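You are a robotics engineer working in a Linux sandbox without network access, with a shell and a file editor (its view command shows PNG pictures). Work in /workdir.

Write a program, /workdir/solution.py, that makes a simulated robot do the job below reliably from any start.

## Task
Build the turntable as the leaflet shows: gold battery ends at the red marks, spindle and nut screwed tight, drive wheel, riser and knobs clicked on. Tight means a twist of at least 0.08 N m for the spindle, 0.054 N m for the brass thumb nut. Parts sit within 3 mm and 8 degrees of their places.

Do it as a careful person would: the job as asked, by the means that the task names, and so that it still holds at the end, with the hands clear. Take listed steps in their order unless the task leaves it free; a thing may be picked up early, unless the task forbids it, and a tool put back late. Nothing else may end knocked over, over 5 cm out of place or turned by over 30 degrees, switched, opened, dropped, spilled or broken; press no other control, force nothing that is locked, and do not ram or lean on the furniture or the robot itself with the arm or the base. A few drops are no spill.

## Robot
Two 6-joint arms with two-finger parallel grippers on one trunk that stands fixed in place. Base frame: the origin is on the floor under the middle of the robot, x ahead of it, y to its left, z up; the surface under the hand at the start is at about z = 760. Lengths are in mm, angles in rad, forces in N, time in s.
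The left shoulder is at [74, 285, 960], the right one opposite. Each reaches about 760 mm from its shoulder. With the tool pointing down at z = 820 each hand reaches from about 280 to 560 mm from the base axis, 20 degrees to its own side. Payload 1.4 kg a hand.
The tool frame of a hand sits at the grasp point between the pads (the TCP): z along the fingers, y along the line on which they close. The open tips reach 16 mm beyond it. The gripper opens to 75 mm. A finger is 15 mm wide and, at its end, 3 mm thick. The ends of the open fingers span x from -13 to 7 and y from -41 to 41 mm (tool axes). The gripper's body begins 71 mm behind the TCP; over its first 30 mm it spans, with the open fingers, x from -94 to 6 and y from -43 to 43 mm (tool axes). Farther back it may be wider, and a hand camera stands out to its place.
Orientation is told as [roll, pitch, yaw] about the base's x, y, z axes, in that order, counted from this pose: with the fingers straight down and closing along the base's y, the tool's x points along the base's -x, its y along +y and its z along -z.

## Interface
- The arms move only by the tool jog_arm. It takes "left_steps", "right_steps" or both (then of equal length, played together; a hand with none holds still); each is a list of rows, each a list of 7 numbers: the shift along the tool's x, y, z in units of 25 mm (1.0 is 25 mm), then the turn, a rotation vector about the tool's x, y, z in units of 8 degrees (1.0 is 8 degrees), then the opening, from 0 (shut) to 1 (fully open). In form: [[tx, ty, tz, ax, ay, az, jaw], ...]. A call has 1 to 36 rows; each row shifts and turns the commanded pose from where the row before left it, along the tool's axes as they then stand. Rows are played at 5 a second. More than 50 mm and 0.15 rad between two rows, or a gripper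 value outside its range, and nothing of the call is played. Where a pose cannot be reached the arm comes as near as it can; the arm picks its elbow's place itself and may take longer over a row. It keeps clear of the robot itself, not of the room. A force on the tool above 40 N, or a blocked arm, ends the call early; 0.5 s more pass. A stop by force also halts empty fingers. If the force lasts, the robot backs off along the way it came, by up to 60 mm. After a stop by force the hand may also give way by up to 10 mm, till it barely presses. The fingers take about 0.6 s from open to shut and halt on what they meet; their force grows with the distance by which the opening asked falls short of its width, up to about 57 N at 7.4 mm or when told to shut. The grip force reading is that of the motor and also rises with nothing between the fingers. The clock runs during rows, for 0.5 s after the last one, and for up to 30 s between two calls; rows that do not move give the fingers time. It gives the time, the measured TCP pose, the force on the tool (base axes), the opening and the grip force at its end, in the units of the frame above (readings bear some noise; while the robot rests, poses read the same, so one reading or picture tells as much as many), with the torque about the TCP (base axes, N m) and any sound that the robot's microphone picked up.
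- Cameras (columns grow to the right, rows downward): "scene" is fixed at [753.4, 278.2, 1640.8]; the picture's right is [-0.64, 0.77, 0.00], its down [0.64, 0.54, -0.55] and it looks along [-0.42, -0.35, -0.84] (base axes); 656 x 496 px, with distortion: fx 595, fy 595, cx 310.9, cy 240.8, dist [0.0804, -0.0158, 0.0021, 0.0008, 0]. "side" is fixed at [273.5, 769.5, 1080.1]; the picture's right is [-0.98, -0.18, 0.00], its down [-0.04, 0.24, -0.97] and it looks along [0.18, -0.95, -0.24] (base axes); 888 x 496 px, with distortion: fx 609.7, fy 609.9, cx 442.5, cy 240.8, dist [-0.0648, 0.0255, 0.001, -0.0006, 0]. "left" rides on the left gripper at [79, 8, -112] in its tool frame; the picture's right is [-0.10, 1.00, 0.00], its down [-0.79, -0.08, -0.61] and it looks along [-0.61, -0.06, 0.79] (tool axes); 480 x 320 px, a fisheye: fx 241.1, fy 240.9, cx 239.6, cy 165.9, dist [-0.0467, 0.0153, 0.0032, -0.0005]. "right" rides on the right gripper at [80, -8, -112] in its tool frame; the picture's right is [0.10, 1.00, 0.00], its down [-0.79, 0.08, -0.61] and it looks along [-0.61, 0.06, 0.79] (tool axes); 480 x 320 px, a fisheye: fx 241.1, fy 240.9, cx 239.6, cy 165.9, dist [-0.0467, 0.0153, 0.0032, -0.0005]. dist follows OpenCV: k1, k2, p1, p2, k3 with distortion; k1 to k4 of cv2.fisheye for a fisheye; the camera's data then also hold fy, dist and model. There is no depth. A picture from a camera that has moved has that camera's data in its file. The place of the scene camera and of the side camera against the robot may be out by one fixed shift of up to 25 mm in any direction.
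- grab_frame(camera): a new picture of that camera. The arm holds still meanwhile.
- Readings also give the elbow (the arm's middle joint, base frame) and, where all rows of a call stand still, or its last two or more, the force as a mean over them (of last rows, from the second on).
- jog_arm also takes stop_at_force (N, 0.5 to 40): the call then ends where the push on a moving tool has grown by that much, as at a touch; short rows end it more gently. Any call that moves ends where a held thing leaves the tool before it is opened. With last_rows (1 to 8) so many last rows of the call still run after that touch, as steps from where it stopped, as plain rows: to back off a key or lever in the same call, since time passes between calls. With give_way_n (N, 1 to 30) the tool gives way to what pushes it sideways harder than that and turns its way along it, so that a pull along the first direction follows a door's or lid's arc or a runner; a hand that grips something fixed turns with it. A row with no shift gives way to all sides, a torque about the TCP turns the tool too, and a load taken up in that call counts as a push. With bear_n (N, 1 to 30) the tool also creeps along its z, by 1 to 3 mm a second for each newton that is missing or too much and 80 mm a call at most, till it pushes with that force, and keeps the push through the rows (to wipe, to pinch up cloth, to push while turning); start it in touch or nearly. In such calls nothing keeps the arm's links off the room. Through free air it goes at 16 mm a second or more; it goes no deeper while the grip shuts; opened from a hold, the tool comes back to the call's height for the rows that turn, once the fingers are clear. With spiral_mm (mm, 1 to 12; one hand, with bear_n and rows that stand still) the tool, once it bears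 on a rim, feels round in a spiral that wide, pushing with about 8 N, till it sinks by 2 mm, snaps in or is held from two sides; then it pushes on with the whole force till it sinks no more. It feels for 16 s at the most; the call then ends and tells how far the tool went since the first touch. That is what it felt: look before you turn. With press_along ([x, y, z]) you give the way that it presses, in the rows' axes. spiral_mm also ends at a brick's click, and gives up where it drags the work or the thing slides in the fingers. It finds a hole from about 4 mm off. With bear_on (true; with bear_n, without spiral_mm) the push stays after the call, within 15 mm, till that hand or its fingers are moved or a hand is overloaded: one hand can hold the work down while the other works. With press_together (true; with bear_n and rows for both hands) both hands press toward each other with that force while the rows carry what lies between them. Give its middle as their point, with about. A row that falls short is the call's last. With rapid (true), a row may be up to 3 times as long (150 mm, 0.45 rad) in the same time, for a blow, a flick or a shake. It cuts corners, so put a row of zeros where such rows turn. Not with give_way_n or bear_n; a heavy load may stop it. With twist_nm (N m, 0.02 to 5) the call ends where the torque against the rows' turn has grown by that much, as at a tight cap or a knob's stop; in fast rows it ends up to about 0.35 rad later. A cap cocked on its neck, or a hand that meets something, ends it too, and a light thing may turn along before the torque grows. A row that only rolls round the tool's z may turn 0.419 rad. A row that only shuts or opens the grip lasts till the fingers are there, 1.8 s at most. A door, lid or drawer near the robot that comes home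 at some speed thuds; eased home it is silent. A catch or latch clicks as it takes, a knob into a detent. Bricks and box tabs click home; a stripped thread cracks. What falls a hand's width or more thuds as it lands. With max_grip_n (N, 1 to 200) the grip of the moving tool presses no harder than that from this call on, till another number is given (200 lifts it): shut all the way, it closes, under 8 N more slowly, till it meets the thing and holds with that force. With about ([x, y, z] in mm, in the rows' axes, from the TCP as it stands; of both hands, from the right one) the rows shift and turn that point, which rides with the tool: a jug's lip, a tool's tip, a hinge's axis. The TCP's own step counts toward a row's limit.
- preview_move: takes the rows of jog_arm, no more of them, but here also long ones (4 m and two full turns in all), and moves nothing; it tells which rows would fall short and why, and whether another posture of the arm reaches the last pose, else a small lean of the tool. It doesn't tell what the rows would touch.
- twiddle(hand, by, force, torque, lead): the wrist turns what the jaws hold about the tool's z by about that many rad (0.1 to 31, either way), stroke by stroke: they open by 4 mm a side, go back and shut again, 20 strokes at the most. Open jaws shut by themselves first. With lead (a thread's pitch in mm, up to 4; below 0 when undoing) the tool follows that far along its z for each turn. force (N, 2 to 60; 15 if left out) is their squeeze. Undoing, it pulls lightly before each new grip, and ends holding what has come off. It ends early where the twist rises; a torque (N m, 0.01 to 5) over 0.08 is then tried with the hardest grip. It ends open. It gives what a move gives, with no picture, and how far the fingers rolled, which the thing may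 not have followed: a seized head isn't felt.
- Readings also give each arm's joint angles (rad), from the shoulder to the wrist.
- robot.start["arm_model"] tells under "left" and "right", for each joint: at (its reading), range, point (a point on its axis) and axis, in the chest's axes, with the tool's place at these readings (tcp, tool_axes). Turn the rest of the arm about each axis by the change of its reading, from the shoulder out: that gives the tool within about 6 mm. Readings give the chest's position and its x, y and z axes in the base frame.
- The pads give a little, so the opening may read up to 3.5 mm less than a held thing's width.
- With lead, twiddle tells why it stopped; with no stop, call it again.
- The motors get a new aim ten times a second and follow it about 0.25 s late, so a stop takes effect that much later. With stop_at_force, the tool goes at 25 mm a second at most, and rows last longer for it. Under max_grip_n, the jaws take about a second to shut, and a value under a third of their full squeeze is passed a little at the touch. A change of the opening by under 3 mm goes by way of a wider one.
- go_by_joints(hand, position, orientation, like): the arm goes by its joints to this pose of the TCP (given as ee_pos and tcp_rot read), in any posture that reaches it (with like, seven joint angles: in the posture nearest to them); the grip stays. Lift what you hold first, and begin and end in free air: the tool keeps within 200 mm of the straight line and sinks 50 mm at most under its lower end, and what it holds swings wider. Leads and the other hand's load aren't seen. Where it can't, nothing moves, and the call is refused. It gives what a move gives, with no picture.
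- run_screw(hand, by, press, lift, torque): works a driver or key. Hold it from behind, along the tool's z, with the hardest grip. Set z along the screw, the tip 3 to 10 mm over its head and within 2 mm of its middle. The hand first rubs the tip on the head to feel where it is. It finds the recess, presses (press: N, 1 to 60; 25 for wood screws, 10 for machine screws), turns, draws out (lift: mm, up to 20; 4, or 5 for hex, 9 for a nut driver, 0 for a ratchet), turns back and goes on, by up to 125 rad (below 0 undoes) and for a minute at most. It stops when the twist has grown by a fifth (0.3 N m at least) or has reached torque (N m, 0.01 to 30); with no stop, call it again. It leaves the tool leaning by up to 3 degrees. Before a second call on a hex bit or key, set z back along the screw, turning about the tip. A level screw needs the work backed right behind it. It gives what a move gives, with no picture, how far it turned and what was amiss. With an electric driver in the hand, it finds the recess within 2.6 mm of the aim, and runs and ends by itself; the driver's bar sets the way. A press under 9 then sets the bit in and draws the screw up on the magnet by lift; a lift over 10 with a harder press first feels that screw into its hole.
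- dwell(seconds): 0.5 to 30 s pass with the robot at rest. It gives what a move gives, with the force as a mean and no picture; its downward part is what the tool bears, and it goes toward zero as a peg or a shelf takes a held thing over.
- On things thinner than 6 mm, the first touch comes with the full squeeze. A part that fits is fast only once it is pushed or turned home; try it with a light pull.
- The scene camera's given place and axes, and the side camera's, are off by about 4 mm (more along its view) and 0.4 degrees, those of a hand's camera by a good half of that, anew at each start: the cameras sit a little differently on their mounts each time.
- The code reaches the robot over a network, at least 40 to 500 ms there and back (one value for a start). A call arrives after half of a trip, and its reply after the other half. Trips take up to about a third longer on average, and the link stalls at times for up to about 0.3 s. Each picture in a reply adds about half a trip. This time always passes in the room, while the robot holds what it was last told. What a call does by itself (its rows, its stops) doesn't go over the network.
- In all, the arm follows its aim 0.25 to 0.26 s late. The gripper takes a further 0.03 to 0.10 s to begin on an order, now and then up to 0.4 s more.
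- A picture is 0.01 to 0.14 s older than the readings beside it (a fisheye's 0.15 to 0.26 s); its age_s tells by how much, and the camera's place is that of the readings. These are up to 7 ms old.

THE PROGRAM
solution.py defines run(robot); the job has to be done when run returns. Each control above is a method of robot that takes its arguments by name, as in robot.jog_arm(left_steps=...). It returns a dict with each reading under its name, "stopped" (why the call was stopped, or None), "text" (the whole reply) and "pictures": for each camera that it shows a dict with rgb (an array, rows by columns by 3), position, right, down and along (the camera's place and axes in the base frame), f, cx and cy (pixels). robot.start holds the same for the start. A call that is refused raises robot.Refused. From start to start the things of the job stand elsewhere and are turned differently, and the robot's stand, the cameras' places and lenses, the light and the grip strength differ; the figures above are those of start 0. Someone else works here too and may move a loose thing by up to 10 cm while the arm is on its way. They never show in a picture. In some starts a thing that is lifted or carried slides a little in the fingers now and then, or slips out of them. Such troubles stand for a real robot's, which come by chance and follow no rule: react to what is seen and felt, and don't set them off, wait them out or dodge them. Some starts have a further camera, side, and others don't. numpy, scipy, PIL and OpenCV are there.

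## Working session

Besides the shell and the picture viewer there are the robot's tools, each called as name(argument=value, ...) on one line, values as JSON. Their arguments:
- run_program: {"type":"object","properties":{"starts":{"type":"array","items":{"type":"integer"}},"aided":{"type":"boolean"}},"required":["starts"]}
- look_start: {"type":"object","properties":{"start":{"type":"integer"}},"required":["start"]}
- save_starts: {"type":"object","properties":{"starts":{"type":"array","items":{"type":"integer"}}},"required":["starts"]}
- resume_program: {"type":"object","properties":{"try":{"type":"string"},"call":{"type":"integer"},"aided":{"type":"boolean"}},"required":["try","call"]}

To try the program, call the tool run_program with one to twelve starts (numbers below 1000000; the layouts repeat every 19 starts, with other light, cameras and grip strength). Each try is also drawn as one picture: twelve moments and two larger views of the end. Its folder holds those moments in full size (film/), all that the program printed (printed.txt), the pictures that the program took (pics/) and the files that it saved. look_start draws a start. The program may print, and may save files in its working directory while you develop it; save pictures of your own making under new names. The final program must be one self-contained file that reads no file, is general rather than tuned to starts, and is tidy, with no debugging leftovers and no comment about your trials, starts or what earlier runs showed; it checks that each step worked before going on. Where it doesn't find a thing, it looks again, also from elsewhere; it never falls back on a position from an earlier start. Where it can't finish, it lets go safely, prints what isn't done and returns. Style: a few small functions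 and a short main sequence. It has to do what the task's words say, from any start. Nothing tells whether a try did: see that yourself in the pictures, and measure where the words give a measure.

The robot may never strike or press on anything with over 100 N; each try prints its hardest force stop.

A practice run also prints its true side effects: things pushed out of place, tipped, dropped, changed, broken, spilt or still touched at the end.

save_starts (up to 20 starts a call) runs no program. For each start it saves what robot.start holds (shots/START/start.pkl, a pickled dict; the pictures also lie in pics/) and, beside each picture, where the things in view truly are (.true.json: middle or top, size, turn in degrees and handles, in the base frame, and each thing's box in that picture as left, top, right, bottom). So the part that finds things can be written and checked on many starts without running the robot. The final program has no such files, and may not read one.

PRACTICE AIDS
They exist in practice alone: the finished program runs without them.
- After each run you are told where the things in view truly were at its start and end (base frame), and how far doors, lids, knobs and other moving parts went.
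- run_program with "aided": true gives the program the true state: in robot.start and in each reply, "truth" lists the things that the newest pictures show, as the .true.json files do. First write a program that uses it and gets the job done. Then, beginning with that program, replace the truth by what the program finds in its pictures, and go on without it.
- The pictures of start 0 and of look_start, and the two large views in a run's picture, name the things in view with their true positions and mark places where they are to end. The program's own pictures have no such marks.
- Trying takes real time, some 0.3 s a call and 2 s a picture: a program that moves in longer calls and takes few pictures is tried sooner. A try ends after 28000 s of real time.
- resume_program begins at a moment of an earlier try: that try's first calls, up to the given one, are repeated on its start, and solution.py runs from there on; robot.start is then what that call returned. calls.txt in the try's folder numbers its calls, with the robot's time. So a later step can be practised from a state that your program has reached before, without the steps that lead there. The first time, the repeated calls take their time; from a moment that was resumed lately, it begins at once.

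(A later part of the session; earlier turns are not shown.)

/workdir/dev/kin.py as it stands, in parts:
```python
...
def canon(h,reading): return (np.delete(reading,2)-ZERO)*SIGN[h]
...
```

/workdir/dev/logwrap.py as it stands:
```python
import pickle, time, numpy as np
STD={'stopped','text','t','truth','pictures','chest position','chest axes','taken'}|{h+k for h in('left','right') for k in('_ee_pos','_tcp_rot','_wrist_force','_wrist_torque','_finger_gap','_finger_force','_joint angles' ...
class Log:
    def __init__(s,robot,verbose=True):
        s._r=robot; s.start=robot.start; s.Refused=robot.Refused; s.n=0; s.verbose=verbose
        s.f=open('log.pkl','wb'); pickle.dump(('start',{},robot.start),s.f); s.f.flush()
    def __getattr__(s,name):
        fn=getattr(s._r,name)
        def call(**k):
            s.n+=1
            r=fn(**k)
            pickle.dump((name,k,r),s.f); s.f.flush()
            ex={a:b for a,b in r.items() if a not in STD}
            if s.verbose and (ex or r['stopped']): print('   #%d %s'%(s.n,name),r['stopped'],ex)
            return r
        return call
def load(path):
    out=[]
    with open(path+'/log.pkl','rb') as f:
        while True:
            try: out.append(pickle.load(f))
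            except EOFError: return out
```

View /workdir/v/a.png

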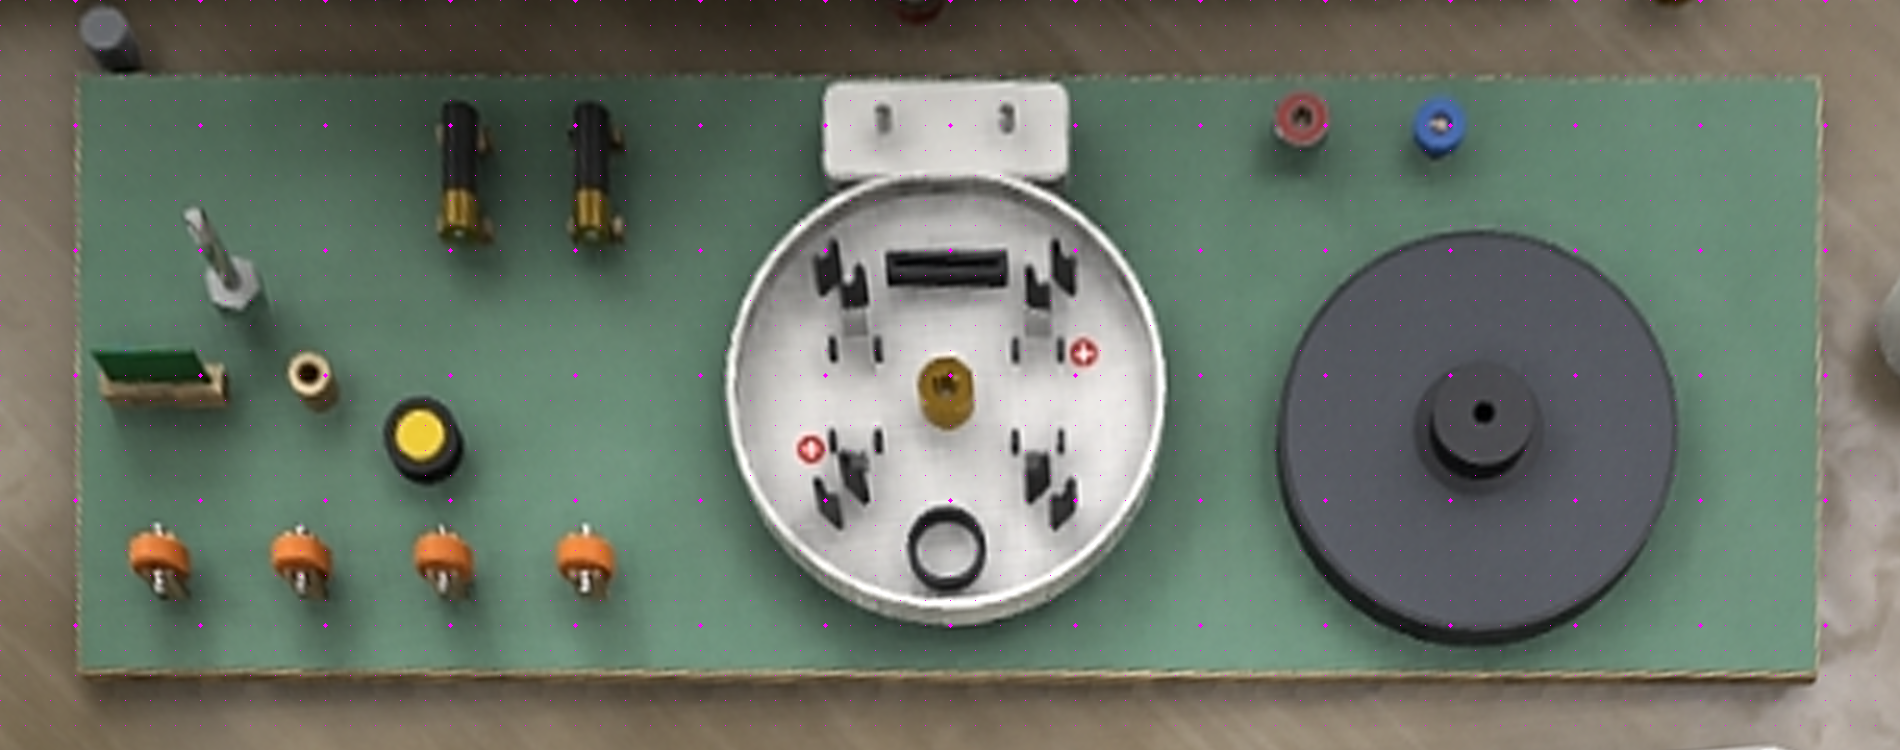

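```bash
cd /workdir && mkdir -p src && cat > src/a_geometry.py <<'EOF'
import cv2
import numpy as np
from scipy.spatial import ConvexHull
from scipy.spatial.transform import Rotation

X, Y, Z = np.eye(3)


# ---------------------------------------------------------------- poses

def pose(place=(0, 0, 0), turn=(0, 0, 0)):
    """A 4x4 pose from a place and either a rotation vector or a rotation matrix."""
    result = np.eye(4)
    result[:3, :3] = turn if np.ndim(turn) == 2 else cv2.Rodrigues(np.array(turn, float))[0]
    result[:3, 3] = place
    return result


def spin(axis, degrees):
    return pose(turn=np.asarray(axis) * np.radians(degrees))


def inverse(frame):
    return pose(-frame[:3, 3] @ frame[:3, :3], frame[:3, :3].T)


def apply(frame, points):
    return np.asarray(points, float) @ frame[:3, :3].T + frame[:3, 3]


def turn_of(frame):
    return Rotation.from_matrix(frame[:3, :3]).as_rotvec()


def nudged(frame, twist):
    """The frame shifted by twist[:3] and turned about its own origin by twist[3:]."""
    return pose(frame[:3, 3] + twist[:3], pose(turn=twist[3:])[:3, :3] @ frame[:3, :3])


def twist_between(start, end):
    return np.r_[end[:3, 3] - start[:3, 3], turn_of(end[:3, :3] @ start[:3, :3].T)]


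def unit(vectors):
    return vectors / (np.linalg.norm(vectors, axis=-1, keepdims=True) + 1e-12)


# ---------------------------------------------------------------- solids

class Block:
    """The convex hull of some corners."""

    def __init__(self, corners, colour):
        self.corners, self.colour = np.array(corners, float), colour
        hull = ConvexHull(self.corners)
        self.planes = np.unique(hull.equations.round(7), axis=0)
        self.centre = self.corners.mean(0)
        self.radius = np.linalg.norm(self.corners - self.centre, axis=1).max()
        points, tangents = [], []
        creases = {tuple(sorted(set(hull.simplices[i]) & set(hull.simplices[j])))
                   for i, others in enumerate(hull.neighbors) for j in others
                   if hull.equations[i, :3] @ hull.equations[j, :3] < 0.9999}
        for a, b in self.corners[sorted(creases)]:
            count = int(np.linalg.norm(b - a) + 1.37)
            points.append(a + np.outer(np.arange(count) + 0.5, b - a) / count)
            tangents.append(np.tile(unit(b - a), (count, 1)))
        self.points, self.tangents = np.vstack(points), np.vstack(tangents)

    def outline(self, eye):
        return self.points, self.tangents

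    def hit(self, eye, rays):
        """How far each ray runs from the eye to the solid; infinite where it misses."""
        slope = rays @ self.planes[:, :3].T + 1e-12
        reach = -(self.planes[:, :3] @ eye + self.planes[:, 3]) / slope
        enter = np.where(slope < 0, reach, 0).max(1)
        leave = np.where(slope > 0, reach, np.inf).min(1)
        return np.where(enter < leave, enter, np.inf)

    def distance(self, points):
        return (points @ self.planes[:, :3].T + self.planes[:, 3]).max(1)


class Tube:
    """A cylinder along z through the point (x, y), with an optional bore."""

    def __init__(self, outer, bottom, top, colour, bore=0.0, x=0.0, y=0.0):
        self.outer, self.bore, self.colour = outer, bore, colour
        self.half = (top - bottom) / 2
        self.centre = np.array([x, y, (top + bottom) / 2])
        self.radius = np.hypot(outer, self.half)
        points, tangents = [], []
        for radius in filter(None, (outer, bore)):
            angles = np.linspace(0, 2 * np.pi, int(6 * radius + 8.37), endpoint=False)
            ring = np.c_[np.cos(angles), np.sin(angles), 0 * angles]
            points += [self.centre + radius * ring + side * self.half * Z for side in (1, -1)]
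            tangents += [np.cross(Z, ring)] * 2
        self.points, self.tangents = np.vstack(points), np.vstack(tangents)

    def outline(self, eye):
        away = eye - self.centre
        spread = np.arccos(min(1.0, self.outer / np.hypot(*away[:2])))
        count = int(2 * self.half + 1.37)
        heights = np.outer((2 * np.arange(count) + 1) / count - 1, self.half * Z)
        flanks = [self.centre + heights + self.outer * np.array([np.cos(angle), np.sin(angle), 0])
                  for angle in np.arctan2(away[1], away[0]) + np.array([spread, -spread])]
        return np.vstack([self.points, *flanks]), np.vstack([self.tangents, np.tile(Z, (2 * count, 1))])

    def hit(self, eye, rays):
        eye = eye - self.centre
        flat = rays[:, 0] ** 2 + rays[:, 1] ** 2 + 1e-12
        nearest = -(rays[:, :2] @ eye[:2]) / flat

        def chord(radius):
            return np.sqrt(np.maximum(nearest ** 2 - (eye[:2] @ eye[:2] - radius ** 2) / flat, 0))

        caps = (np.array([[self.half], [-self.half]]) - eye[2]) / (rays[:, 2] + 1e-12)
        wall, hole = chord(self.outer), chord(self.bore)
        enter = np.maximum(caps.min(0), nearest - wall)
        enter = np.where(abs(enter - nearest) < hole, nearest + hole, enter)
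        return np.where((0 < enter) & (enter < np.minimum(caps.max(0), nearest + wall)), enter, np.inf)

    def distance(self, points):
        points = points - self.centre
        out = np.hypot(points[:, 0], points[:, 1])
        wall = np.maximum(out - self.outer, self.bore - out) if self.bore else out - self.outer
        return np.maximum(wall, abs(points[:, 2]) - self.half)


def box(xs, ys, zs, colour, frame=np.eye(4)):
    return Block(apply(frame, [(x, y, z) for x in xs for y in ys for z in zs]), colour)


def span(middle, width):
    return middle - width / 2, middle + width / 2


class Thing:
    """Solids that move as one."""

    def __init__(self, name, solids, frame=np.eye(4)):
        self.name, self.solids, self.frame = name, solids, frame


def trace(things, eye, rays):
    """Depth and colour of what each ray meets first; rays that meet nothing get the table's colour."""
    depth, colour = np.full(len(rays), np.inf), np.tile(TABLE, (len(rays), 1))
    for thing in things:
        own_eye, own_rays = apply(inverse(thing.frame), eye), rays @ thing.frame[:3, :3]
        for solid in thing.solids:
            towards = solid.centre - own_eye
            margin = towards @ towards - solid.radius ** 2
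            near = np.flatnonzero(own_rays @ towards > (np.sqrt(margin) if margin > 0 else -np.inf))
            if len(near):
                reach = solid.hit(own_eye, own_rays[near])
                first = reach < depth[near]
                depth[near[first]], colour[near[first]] = reach[first], solid.colour
    return depth, colour


# Red, green, blue and how far the brightness depends on what the surface mirrors.
TABLE, GREEN, WOOD = (122, 106, 86, 0.), (72, 112, 88, 0.), (150, 120, 78, 0.)
WHITE, BLACK, SLATE, GREY = (185, 185, 182, 0.), (32, 32, 34, 0.), (58, 58, 66, 0.), (72, 73, 78, 0.)
RED, ORANGE, YELLOW = (165, 40, 40, 0.), (195, 92, 35, 0.), (195, 158, 38, 0.)
BLUE, PINE = (45, 85, 170, 0.), (18, 70, 32, 0.)
BRASS, STEEL = (160, 118, 25, .5), (130, 130, 130, 1.)
EOF
cat > src/b_vision.py <<'EOF'
from a_geometry import *


# ---------------------------------------------------------------- pictures

class Picture:
    """A camera picture with its lens; `frame` is where the camera is believed to have been."""

    def __init__(self, data):
        self.focal = np.array([data["f"], data.get("fy", data["f"])])
        self.middle = np.array([data["cx"], data["cy"]])
        self.fisheye = data.get("model") == "fisheye"
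        self.bend = np.array(data.get("dist", np.zeros(5)), float)
        axes = Rotation.from_matrix(np.transpose([data["right"], data["down"], data["along"]]))
        self.frame = self.told = pose(data["position"], axes.as_matrix())
        self.rgb = np.asarray(data["rgb"], np.float32)
        self.smooth = cv2.GaussianBlur(self.rgb, (0, 0), 0.6)
        self.blind = np.zeros(self.rgb.shape[:2], np.uint8)

    def pixels(self, points):
        x, y, z = np.moveaxis(apply(inverse(self.frame), points), -1, 0)
        k = self.bend
        if self.fisheye:
            out = np.hypot(x, y) + 1e-9
            angle = np.arctan2(out, z)
            scale = angle * np.polyval([*k[::-1], 1], angle ** 2) / out
            return np.stack([x * scale, y * scale], -1) * self.focal + self.middle
        x, y = x / np.maximum(z, 1), y / np.maximum(z, 1)
        out = np.minimum(x * x + y * y, 1.5)
        scale = np.polyval([k[4], k[1], k[0], 1], out) + 2 * (k[2] * y + k[3] * x)
        return np.stack([x * scale + k[3] * out, y * scale + k[2] * out], -1) * self.focal + self.middle

    def shows(self, pixels):
        height, width = self.blind.shape
        column = np.clip(np.rint(pixels[..., 0]), 0, width - 1).astype(int)
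        row = np.clip(np.rint(pixels[..., 1]), 0, height - 1).astype(int)
        inside = (column > 2) & (column < width - 3) & (row > 2) & (row < height - 3)
        if self.fisheye:
            inside &= np.hypot(column - width / 2, row - height / 2) < 0.49 * width
        return inside & (self.blind[row, column] == 0)

    def sample(self, pixels, image=None):
        """Colours at a two-dimensional array of pixel positions."""
        return cv2.remap(self.smooth if image is None else image, pixels.astype(np.float32), None,
                         cv2.INTER_CUBIC, borderMode=cv2.BORDER_REPLICATE)


class Edges:
    """Points on those edges of `things` that a picture should show, with the step in colour across each."""

    def __init__(self, picture, things, others=(), spacing=2.0):
        eye, everything = picture.frame[:3, 3], [*things, *others]
        points, tangents = [], []
        for thing in things:
            for solid in thing.solids:
                own_points, own_tangents = solid.outline(apply(inverse(thing.frame), eye))
                points.append(apply(thing.frame, own_points))
                tangents.append(own_tangents @ thing.frame[:3, :3].T)
        points, tangents = np.vstack(points), np.vstack(tangents)
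        pixels, rays = picture.pixels(points), unit(points - eye)
        across = np.cross(rays, tangents)
        keep = np.flatnonzero(picture.shows(pixels) & (np.linalg.norm(across, axis=1) > 0.2))
        keep = keep[trace(everything, eye, rays[keep])[0] > np.linalg.norm(points[keep] - eye, axis=1) - 0.3]
        sides = rays[keep] + np.multiply.outer([-1.2, -0.1, 0.1, 1.2], unit(across[keep])) / picture.focal[0]
        colours = trace(everything, eye, unit(sides).reshape(-1, 3))[1].reshape(4, -1, 4)
        steps = np.linalg.norm(np.diff(colours, axis=0), axis=2)
        clean = np.flatnonzero((steps[1] > 15) & (np.maximum(steps[0], steps[2]) < 0.5 * steps[1]))
        clean = clean[np.unique(np.rint(pixels[keep[clean]] / spacing) @ (1, 4096), return_index=True)[1]]
        self.index = keep[clean]
        self.points, self.tangents = points[self.index], tangents[self.index]
        self.step = unit((colours[2] - colours[1])[clean, :3])
        self.shine = colours[1:3, clean, 3].max(0)

    def lay(self, picture, move=np.eye(4)):
        """Pixels and pixel normals of the edge points after a move."""
        pixels = picture.pixels(apply(move, self.points))
        along = picture.pixels(apply(move, self.points + 0.1 * self.tangents)) - pixels
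        return pixels, unit(along[:, ::-1] * (-1, 1))

    def likeness(self, slopes):
        """How well colour slopes (points by samples by colours) agree with the expected steps."""
        size = np.linalg.norm(slopes, axis=-1)
        agreed = np.maximum(np.einsum("ijk,ik->ij", slopes, self.step), 0)
        return np.maximum(agreed ** 2 / (size + 1e-6), size * self.shine[:, None] ** 2)

    def measure(self, picture, pixels, normals, reach):
        """Offset along the normal to the best edge within reach, and that edge's strength."""
        offsets = np.arange(-reach - 1, reach + 1.01, 0.5)
        line = pixels[:, None] + offsets[:, None] * normals[:, None]
        aside = normals[:, None, ::-1] * (-0.6, 0.6)
        profile = (picture.sample(line + aside) + picture.sample(line - aside)) / 2
        score = self.likeness(profile[:, 2:] - profile[:, :-2])
        left, middle, right = score[:, :-2], score[:, 1:-1], score[:, 2:]
        offsets = offsets[2:-2]
        peaks = middle * ((middle >= left) & (middle > right))
        best = np.arange(len(pixels)), np.argmax(peaks * np.exp(-(offsets / reach) ** 2), axis=1)
        finer = 0.25 * (left[best] - right[best]) / (left[best] - 2 * middle[best] + right[best] - 1e-6)
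        return offsets[best[1]] + np.clip(finer, -0.5, 0.5), peaks[best]

    def align(self, picture, frame, prior, doubt, reaches=(5, 3, 2)):
        """Fit the pose of the body that carries these edges, now at `frame`, to the picture.

        `doubt` is the covariance of the pose about `prior`. Gives the pose, the information that the
        picture holds about it, and the share of the edge points that were found."""
        start, trust = inverse(frame), np.linalg.inv(doubt)
        if len(self.points) < 8:
            return frame, np.zeros((6, 6)), 0.0
        for reach in reaches:
            pixels, normals = self.lay(picture, frame @ start)
            offsets, strength = self.measure(picture, pixels, normals, reach)
            points = apply(frame @ start, self.points)
            shift = np.stack([((picture.pixels(points + 0.01 * axis) - pixels) * normals).sum(1) * 100
                              for axis in (X, Y, Z)], 1)
            slopes = np.c_[shift, np.cross(points - frame[:3, 3], shift)]
            change, strayed = np.zeros(6), twist_between(prior, frame)
            for scale in (reach, reach / 2, reach / 4, reach / 4):
                misses = offsets - slopes @ change
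                weights = 4 * strength ** 2 / (strength ** 2 + 60) / (1 + (misses / scale) ** 2) ** 2
                information = slopes.T @ (weights[:, None] * slopes)
                change = np.linalg.solve(information + trust, slopes.T @ (weights * offsets) - trust @ strayed)
            frame = nudged(frame, change)
        return frame, information, np.mean((abs(misses) < 0.8) & (strength > 3))
EOF
cat > dev/model0.py <<'EOF'
import sys; sys.path.insert(0,'/workdir/src')
from b_vision import *
P0=dict(bx=16,mx0=-120,mx1=118,my0=-348,my1=348,rimo=86,rimi=83,rimz=26,basez=12,floor=18,bossr=11,bossb=4.3,bossz=30,ringx=60,ringo=15.5,ringi=12.5,ringz=25,
 slotx=-51,slotw=10,slotl=48,slotz=26,by=36,ribx=18,ribl=6,riby=9,ribw=2,ribz=26,markx=19,marky=54,markr=5.5,forkr=58,forkd=7.5,forkt=2.4,forkw=12,forkz=44,notchw=5,notchz=37,
 cx0=-122,cy=48,cz=28,kx=-104,ky=24,kr=3,kz=37,tabx=26.5,tabw=11,tabz=33,
 rw=10,rz=23,rr=11,axr=2,hw=11,hd=7.5,hz=27,batz=19,batr=7,batl=50,gold=14,bhl=50,bhw=8,bhz=17,shr=8,shb=4.3,shz=21,
 platr=79,platz=23,hubr=20,hubz=35,wr=15,wy=10,wz=19,hexz0=19,hexz1=27,spr=4,spz=58,spt=3.5,risr=24.5,risi=21.5,risz=35,
 motr=12,motz=16,motb=5,mots=1.5,knr=9.5,knz=15,nutr=12,nutb=4,bearr=11,washr=10,washb=4.3,boardz=37)
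class D(dict): __getattr__=dict.__getitem__
def kit(p):
    p=D(p); f=p.floor; ox=-p.bx
    S=[box((p.mx0+ox,p.mx1+ox),(p.my0,p.my1),(8,9),GREEN),box((p.mx0+ox,p.mx1+ox),(p.my0,p.my1),(0,8),WOOD),
       Tube(p.rimo,p.basez,p.rimz,WHITE,p.rimi),Tube(p.rimi+1,p.basez+1,f,WHITE),Tube(p.bossr,f,p.bossz,BRASS,p.bossb),Tube(p.ringo,f,p.ringz,BLACK,p.ringi,x=p.ringx),
       box(span(p.slotx,p.slotw),span(0,p.slotl),(f,p.slotz),BLACK),box((p.cx0,-84),(-p.cy,p.cy),(p.basez,p.cz),WHITE)]
    for s in(1,-1):
        S+=[Tube(p.markr,f,f+.1,RED,x=-s*p.markx,y=s*p.marky),Tube(p.kr,p.cz,p.kz,STEEL,x=p.kx,y=s*p.ky)]
        for e in(1,-1):
            S+=[box(span(e*p.ribx,p.ribl),span(s*p.by+k*p.riby,p.ribw),(f,p.ribz),BLACK) for k in(1,-1)]
            S+=[box(span(e*p.tabx,1),span(s*p.by,p.tabw),(f,p.tabz),(150,150,150,0.))]
    for a in(45,135,225,315):
        for e in(1,-1):
            xs=span(p.forkr+e*p.forkd,p.forkt)
            S+=[box(xs,span(0,p.forkw),(f,p.notchz),BLACK,spin(Z,a))]+[box(xs,(k*p.notchw/2,k*p.forkw/2),(p.notchz,p.forkz),BLACK,spin(Z,a)) for k in(1,-1)]
    T=[]
    for y in(-142,-198,-254,-310):
        for e in(1,-1):
            xs=span(82+ox+e*p.hd,2.4)
            S+=[box(xs,span(y,p.hw),(9,p.rz-2),WOOD)]+[box(xs,(y+k*2.5,y+k*p.hw/2),(p.rz-2,p.hz),WOOD) for k in(1,-1)]
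        T.append(Thing('roller',[Tube(p.rr,-p.rw/2,p.rw/2,ORANGE),Tube(p.axr,-13,13,STEEL)],pose((82+ox,y,p.rz))@spin(Y,90)))
    for y in(-141,-193):
        S+=[box(span(-72+ox+e*18,6),span(y,19),(9,15),WOOD) for e in(1,-1)]
        T.append(Thing('battery',[Tube(p.batr,-p.batl/2,p.batl/2-p.gold,BLACK),Tube(p.batr,p.batl/2-p.gold,p.batl/2,BRASS)],pose((-72+ox,y,p.batz))@spin(Y,90)))
    S+=[box(span(8+ox,p.bhw),span(-312,p.bhl),(9,p.bhz),WOOD),Tube(p.shr,9,p.shz,WOOD,p.shb,x=8+ox,y=-252)]
    S+=[Tube(6,9,17,WOOD,x=-92+ox,y=y) for y in(140,195)]
    T+=[Thing('board',[box(span(8+ox,1.6),span(-312,40),(11,p.boardz),PINE)]),
        Thing('bearing',[Tube(p.bearr,17,24,STEEL,4)],pose((-92+ox,140,0))),Thing('washer',[Tube(p.washr,17,21,BLUE,p.washb)],pose((-92+ox,195,0))),
        Thing('platter',[Tube(p.platr,9,p.platz,SLATE),Tube(p.hubr,p.platz,p.hubz,BLACK)],pose((30+ox,210,0)))]
    return [Thing('kit',S)]+T
def loose12(p):
    p=D(p); o=np.array([350+p.bx,150,0])
    hexa=[(11*np.sin(a),11*np.cos(a),z) for a in np.arange(6)*np.pi/3 for z in(p.hexz0,p.hexz1)]
    return [Thing('wheel',[Tube(p.wr,9,p.wz,BLACK),Tube(p.wy,p.wz-1,p.wz+.1,YELLOW)],pose(np.array([380,-59,0])-o)),
      Thing('spindle',[Block(hexa,STEEL),Tube(p.spr,9,p.spz,STEEL),Tube(p.spt,p.spz,69,STEEL)],pose(np.array([327,-129,0])-o)@spin(Z,-14)),
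      Thing('riser',[Tube(p.risr,0,p.risz,WHITE),Tube(p.risi,30,p.risz+.1,SLATE)],pose(np.array([327,550,0])-o)),
      Thing('motor',[Tube(p.motr,0,p.motb,(90,25,20,0.)),Tube(p.motr,p.motb,p.motz,STEEL),Tube(p.mots,p.motz,25,BLACK)],pose(np.array([193,136,0])-o)),
      Thing('knob',[Tube(p.knr,0,p.knz,GREY)],pose(np.array([184,-80,0])-o)),
      Thing('nut',[Tube(p.nutr,0,12,BRASS,p.nutb)],pose(np.array([185,442,0])-o))]
def gripmask(h):
    m=np.zeros((320,480),np.uint8)
    poly=np.array([(170,132),(190,132),(192,268),(235,268),(235,238),(295,235),(293,122),(312,122),(385,190),(402,232),(360,320),(135,320),(135,285),(88,240)])
    if h=='right': poly=poly*(-1,1)+(479,0)
    cv2.fillPoly(m,[poly],1); m[225:,140:340]=1; return cv2.dilate(m,np.ones((9,9),np.uint8))
def coarse(pic,things,rng=30,rolls=(-4,-2,0,2,4)):
    e=Edges(pic,things,spacing=4)
    sm=cv2.GaussianBlur(pic.rgb,(0,0),1.5); gx=cv2.Sobel(sm,-1,1,0)/8; gy=cv2.Sobel(sm,-1,0,1)/8
    T0=pic.frame; best=(-1,None)
    a=np.arange(-rng,rng+1,2.)/241
    _,n=e.lay(pic)
    for r in rolls:
        for ax in a:
            Ts=[T0@pose(turn=(ax,ay,np.radians(r))) for ay in a]; uv=[]
            for T in Ts: pic.frame=T; uv.append(pic.pixels(e.points))
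            uv=np.stack(uv,1)
            s=e.likeness(pic.sample(uv,gx)*n[:,None,:1]+pic.sample(uv,gy)*n[:,None,1:]); s=(s/(s+4)).mean(0)
            if s.max()>best[0]: best=(s.max(),Ts[s.argmax()])
    pic.frame=best[1]; return best[0]
def track(pic,things,rounds=((8,6,4),(4,3,2),(2,2))):
    for reaches in rounds:
        e=Edges(pic,things); F=pic.frame
        G,info,share=e.align(pic,F,F,np.diag([100,100,100,.01,.01,.01]),reaches)
        pic.frame=F@inverse(G)@F
    return share
def overlay(pic,things,sc=3,crop=None,others=()):
    e=Edges(pic,things,others,spacing=1); uv,n=e.lay(pic)
    im=cv2.resize(pic.rgb,None,fx=sc,fy=sc,interpolation=cv2.INTER_CUBIC).clip(0,255).astype(np.uint8)
    if len(uv):
      off,st=e.measure(pic,uv,n,2)
      for p,o,s in zip((uv+.5)*sc-.5,off,st):
        x,y=int(round(p[0])),int(round(p[1])); im[y:y+1+(sc>3),x:x+1+(sc>3)]=(0,255,255) if abs(o)<.8 and s>3 else (255,0,255)
    if crop is not None: im=im[crop[1]*sc:crop[3]*sc,crop[0]*sc:crop[2]*sc]
    return im
def sheet(ims,cols,path='/workdir/v/a.png'):
    h=max(i.shape[0] for i in ims);w=max(i.shape[1] for i in ims)
    W=np.zeros((h*((len(ims)+cols-1)//cols),w*cols,3),np.uint8)
    for j,i in enumerate(ims): W[h*(j//cols):h*(j//cols)+i.shape[0],w*(j%cols):w*(j%cols)+i.shape[1]]=i
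    cv2.imwrite(path,W[...,::-1])
EOF
cat > dev/t1.py <<'EOF'
from model0 import *
from logwrap import load
import time,pickle
np.set_printoptions(precision=1,suppress=True)
L=load('/workdir/runs/005_start12'); things=kit(P0)+loose12(P0); W=pose((-366,-150,-760))
out=[];last=None
for n,(name,k,r) in enumerate(L):
    if name!='grab_frame': last=r; continue
    h=k['camera']
    if h=='scene': continue
    pic=Picture(r['pictures'][h]); pic.blind=gripmask(h); pic.frame=T0=W@pic.told
    if pic.frame[2,2]>-0.1: continue
    t=time.time(); c=coarse(pic,things); t1=time.time(); s=track(pic,things)
    tw=twist_between(T0,pic.frame)
    print(n,h,'%.2f %.2f'%(c,s),tw[:3],np.degrees(tw[3:]),'%.1f %.1f'%(t1-t,time.time()-t1))
    out.append((n,h,pic,s,{a:b for a,b in last.items() if a not in('truth','text')}))
pickle.dump(out,open('/workdir/dev/views12.pkl','wb'))
sheet([overlay(out[i][2],things,2,(0,0,480,220)) for i in(0,7,10,14,26,29)],2)
EOF
cd dev && python3 t1.py
```

```text
3 left 0.55 0.61 [15.7  4.7  4.9] [1.5 5.8 1.5] 1.4 0.3
5 left 0.56 0.63 [14.3  4.7  4.9] [1.5 5.7 1.6] 1.1 0.3
7 left 0.55 0.57 [11.7  4.7  3.8] [1.5 4.9 1.6] 1.1 0.2
9 left 0.56 0.63 [13.4  2.   1.6] [0.8 5.8 1.3] 1.5 0.3
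11 left 0.47 0.62 [16.1  5.2 -2. ] [-0.5  6.9  1.5] 1.2 0.2
13 left 0.48 0.57 [16.3  5.5 -5.3] [0.8 6.7 1.8] 1.1 0.2
15 left 0.47 0.56 [16.4  7.9  2.9] [2.2 6.4 1.8] 1.2 0.2
17 left 0.57 0.66 [17.4  6.4 -2. ] [4.6 6.6 1.8] 0.7 0.1
19 left 0.44 0.53 [ 14.6  12.8 -10.8] [3.5 5.7 2. ] 0.9 0.2
21 left 0.45 0.52 [ 8.6  7.3 -3.8] [1.8 5.6 0.7] 0.8 0.1
25 left 0.35 0.26 [ 3.2  3.1 -0.1] [ 1.4  6.  -0.9] 0.7 0.1
27 left 0.30 0.23 [-2.6 -0.8  0.1] [2.7 6.2 3. ] 0.9 0.2
29 left 0.33 0.23 [-0.7 -4.4 -1.8] [ 3.2  2.7 -2.6] 1.0 0.2
31 left 0.38 0.32 [ 3.4  0.5 -6.2] [3.1 4.9 8.3] 1.2 0.3
33 left 0.38 0.43 [15.3  4.2  6.8] [2.2 5.8 1.5] 1.3 0.3
35 left 0.46 0.44 [14.5  0.2  6.1] [-1.1  6.2  1.2] 1.3 0.2
37 left 0.37 0.26 [2.4 0.3 4.6] [-4.   7.3 -1. ] 0.9 0.2
39 left 0.39 0.32 [-1.1  2.4 -7.9] [-0.2  4.   1.1] 0.6 0.1
41 left 0.40 0.31 [ 8.3 15.4 -4. ] [-4.3  7.6  3.6] 0.8 0.2
43 left 0.34 0.26 [ 1.3 10.2 -1.4] [-1.1  5.1  0.4] 0.5 0.1
45 left 0.55 0.89 [16.  -4.8  4. ] [-5.1  3.7  1.4] 0.5 0.1
47 left 0.22 0.80 [ 11.3 -14.   -7.4] [-4.8  3.1  0.7] 0.4 0.1
49 left 0.43 0.57 [11.7 -9.3  4.3] [-3.8  2.8  2.1] 1.0 0.2
51 left 0.42 0.45 [-22.8 -13.8   4. ] [-1.5  5.4  8.8] 1.1 0.3Traceback (most recent call last):
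  File "/workdir/dev/t1.py", line 13, in <module>
    t=time.time(); c=coarse(pic,things); t1=time.time(); s=track(pic,things)
                     ~~~~~~^^^^^^^^^^^^
  File "/workdir/dev/model0.py", line 64, in coarse
    s=e.likeness(pic.sample(uv,gx)*n[:,None,:1]+pic.sample(uv,gy)*n[:,None,1:]); s=(s/(s+4)).mean(0)
                 ~~~~~~~~~~^^^^^^^
  File "/workdir/src/b_vision.py", line 44, in sample
    return cv2.remap(self.smooth if image is None else image, pixels.astype(np.float32), None,
           ~~~~~~~~~^^^^^^^^^^^^^^^^^^^^^^^^^^^^^^^^^^^^^^^^^^^^^^^^^^^^^^^^^^^^^^^^^^^^^^^^^^
                     cv2.INTER_CUBIC, borderMode=cv2.BORDER_REPLICATE)
                     ^^^^^^^^^^^^^^^^^^^^^^^^^^^^^^^^^^^^^^^^^^^^^^^^^
cv2.error: OpenCV(4.12.0) /io/opencv/modules/imgproc/src/imgwarp.cpp:1703: error: (-215:Assertion failed) !_map1.empty() in function 'remap'
```

View /workdir/v/a.png

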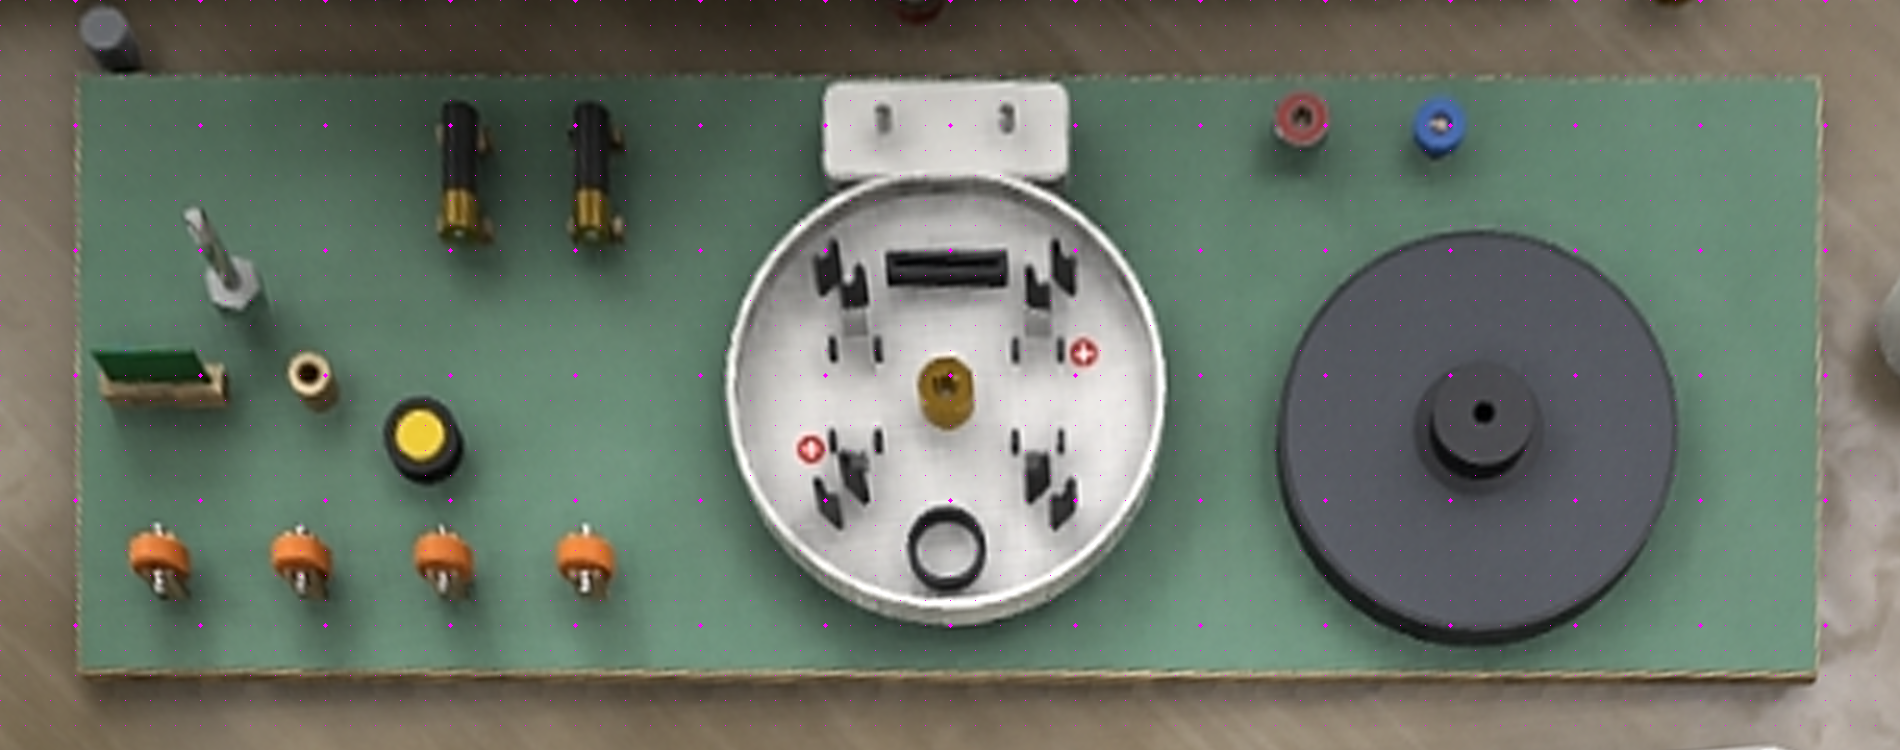

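```bash
cd /workdir/dev && cat > t1.py <<'EOF'
from model0 import *
from logwrap import load
import time,pickle,kin
from scipy.optimize import least_squares
np.set_printoptions(precision=1,suppress=True,linewidth=150)
L=load('/workdir/runs/005_start12'); things=kit(P0)+loose12(P0); W=pose((-366,-150,-760))
V=[];last=None
for n,(name,k,r) in enumerate(L):
    if name!='grab_frame': last=r; continue
    h=k['camera']
    if h=='scene' or 50<n<68: continue
    pic=Picture(r['pictures'][h]); pic.blind=gripmask(h); pic.frame=W@pic.told
    q=kin.canon(h,last[h+'_joint angles']); M=inverse(kin.fk(h,q))@pic.told
    V.append(dict(n=n,h=h,pic=pic,q=q,M=M,s=0,r={a:b for a,b in last.items() if a not in('truth','text')}))
for h in('left','right'):
    vs=[v for v in V if v['h']==h]
    for v in vs[:8]:
        coarse(v['pic'],things); track(v['pic'],things); v['s']=track(v['pic'],things)
    for it in range(2):
        good=[v for v in vs if v['s']>0.5]
        pred=lambda v,x:W@kin.fk(h,v['q']+np.radians(x[:6]))@v['M']@pose(x[6:9],np.radians(x[9:12]))
        res=lambda x:np.r_[np.concatenate([twist_between(pred(v,x),v['pic'].frame)*[1,1,1,120,120,120] for v in good]),x[:6]/3,x[6:9]/3,x[9:]/.3]
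        x=least_squares(res,np.zeros(12),loss='soft_l1').x; print(h,len(good),x)
        for v in vs:
            v['pic'].frame=pred(v,x); v['s']=track(v['pic'],things); tw=twist_between(pred(v,x),v['pic'].frame)
            if it: print(v['n'],'%.2f'%v['s'],tw[:3],np.degrees(tw[3:]),end=' | ')
pickle.dump(V,open('/workdir/dev/views12.pkl','wb'))
sheet([overlay(V[i]['pic'],things,2,(0,0,480,200)) for i in(0,7,10,14,26,29)],2)
EOF
python3 t1.py
```

```text
left 8 [ 1.9  6.3 -7.1  7.2 -0.4 -0.4  1.6 -0.4 -3.1 -0.1 -0.3 -0.3]
left 10 [ 2.   6.2 -6.6  6.8 -0.3 -0.4  1.5  0.4 -3.9 -0.1 -0.6 -0.4]
3 0.60 [ 1.1  0.3 -2.7] [-0.1 -0.1 -0.1] | 5 0.63 [ 0.6 -1.2  0.4] [-0.  -0.3  0. ] | 7 0.57 [-0.9 -2.4  1.7] [ 0.1 -1.1 -0. ] | 9 0.63 [ 1.5 -6.8  1.2] [ 0.4 -0.2 -0.3] | 11 0.62 [ 0.7 -2.1 -0. ] [-0.9  1.1 -0. ] | 13 0.58 [-1.6  1.4 -4.3] [-0.2  1.1  0.3] | 15 0.57 [ 4.4 -0.2  2.4] [-0.1  0.2  0.2] | 17 0.65 [2.4 1.2 0.3] [0.8 0.7 0.2] | 19 0.34 [-4.9  2.   2.6] [ 0.4 -1.3  0.2] | 21 0.55 [-0.7  0.9 -3.1] [-0.4 -0.4 -0.6] | 23 0.50 [ 1.3  5.2 -3.7] [-0.9 -0.6 -0.4] | 25 0.57 [-0.1  6.4 -0.2] [-0.9 -0.5 -0.7] | 27 0.24 [ 1.3 -1.2  1.7] [ 0.   0.  -0.3] | 29 0.27 [3.  1.9 3.3] [-0.2  0.7 -1.4] | 31 0.20 [ 3.2  3.  -2.9] [-2.2  0.3  1. ] | 33 0.43 [3.3 0.7 2.2] [ 0.1  1.1 -0.1] | 35 0.45 [ 1.  -7.8 -6.9] [-0.1 -0.1 -0.3] | 37 0.17 [ 5.1 -0.2  7.2] [0.8 2.6 0.2] | 39 0.39 [ 1.2 -5.8 -9.3] [-0.7  1.4  0.4] | 41 0.25 [-12.9  -3.7   3.3] [ 0.5 -2.7  2.5] | 43 0.25 [-1.9 -1.7 -2.8] [-0.1 -0.1 -0.2] | 45 0.16 [  3.1 -22.9  17.2] [7.  2.4 1.6] | 47 0.15 [ 0.  10.2  3.4] [-4.3  1.5 -2.6] | 49 0.22 [ -4.3 -17.9   6.1] [ 3.  -0.5  1.8] | right 2 [ 0.3  0.   0.8 -2.4 -0.4 -2.9 -6.7  7.   1.2 -0.   0.1  0.3]
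right 4 [ 1.  -1.   1.3 -2.  -1.3 -3.4 -4.   4.   3.7  0.   0.   0.1]
70 0.41 [-6.   1.8 -0.9] [ 0.1 -0.9 -0.2] | 72 0.34 [15.6  0.1  2.8] [ 0.2  5.8 -0.7] | 74 0.49 [-4.1 -0.1 -2.1] [ 0.  -0.6 -0.2] | 76 0.47 [-0.5 -0.8 -1.4] [-0.2 -0.1 -0.2] | 78 0.35 [  6.6   0.5 -10.1] [1.2 2.1 0.3] | 80 0.55 [ 1.  -1.2 -0.7] [ 0.6  0.  -0.4] | 82 0.48 [-3.7  1.9 -1.2] [-0.1 -0.7 -0.2] | 84 0.63 [ 0.4 -0.8  3.5] [0.  0.3 0.1] | 86 0.40 [-4.3 -2.4  1.3] [ 0.7 -1.  -0.1] | 88 0.57 [-1.2  1.6  1.4] [-0.3 -0.2  0. ] | 90 0.40 [-7.3  3.8 -2.1] [-0.2 -1.  -0. ] | 92 0.45 [-0.9  2.6  1.1] [-0.5  0.4 -0. ] | 94 0.37 [ 0.9 -3.7  3.5] [-0.   1.3  0.3] | 96 0.44 [-2.7  1.6 -1. ] [ 0.1 -0.4  0.2] | 98 0.41 [-5.5  5.8 -1.7] [-0.2 -0.9 -0.6] | 100 0.41 [-14.6   9.  -19.6] [-1.3 -4.1 -0.8] | 102 0.34 [-10.4   7.  -15.3] [-1.1 -4.2 -0.4] | 104 0.31 [-4.9 -3.6 -6.7] [ 2.6 -0.6  0. ] | 106 0.25 [-12.3   6.1  -4.1] [-1.7 -2.5  0.2] | 108 0.38 [-1.  -1.3 -6.8] [-0.5  0.2 -0.4] | 
```

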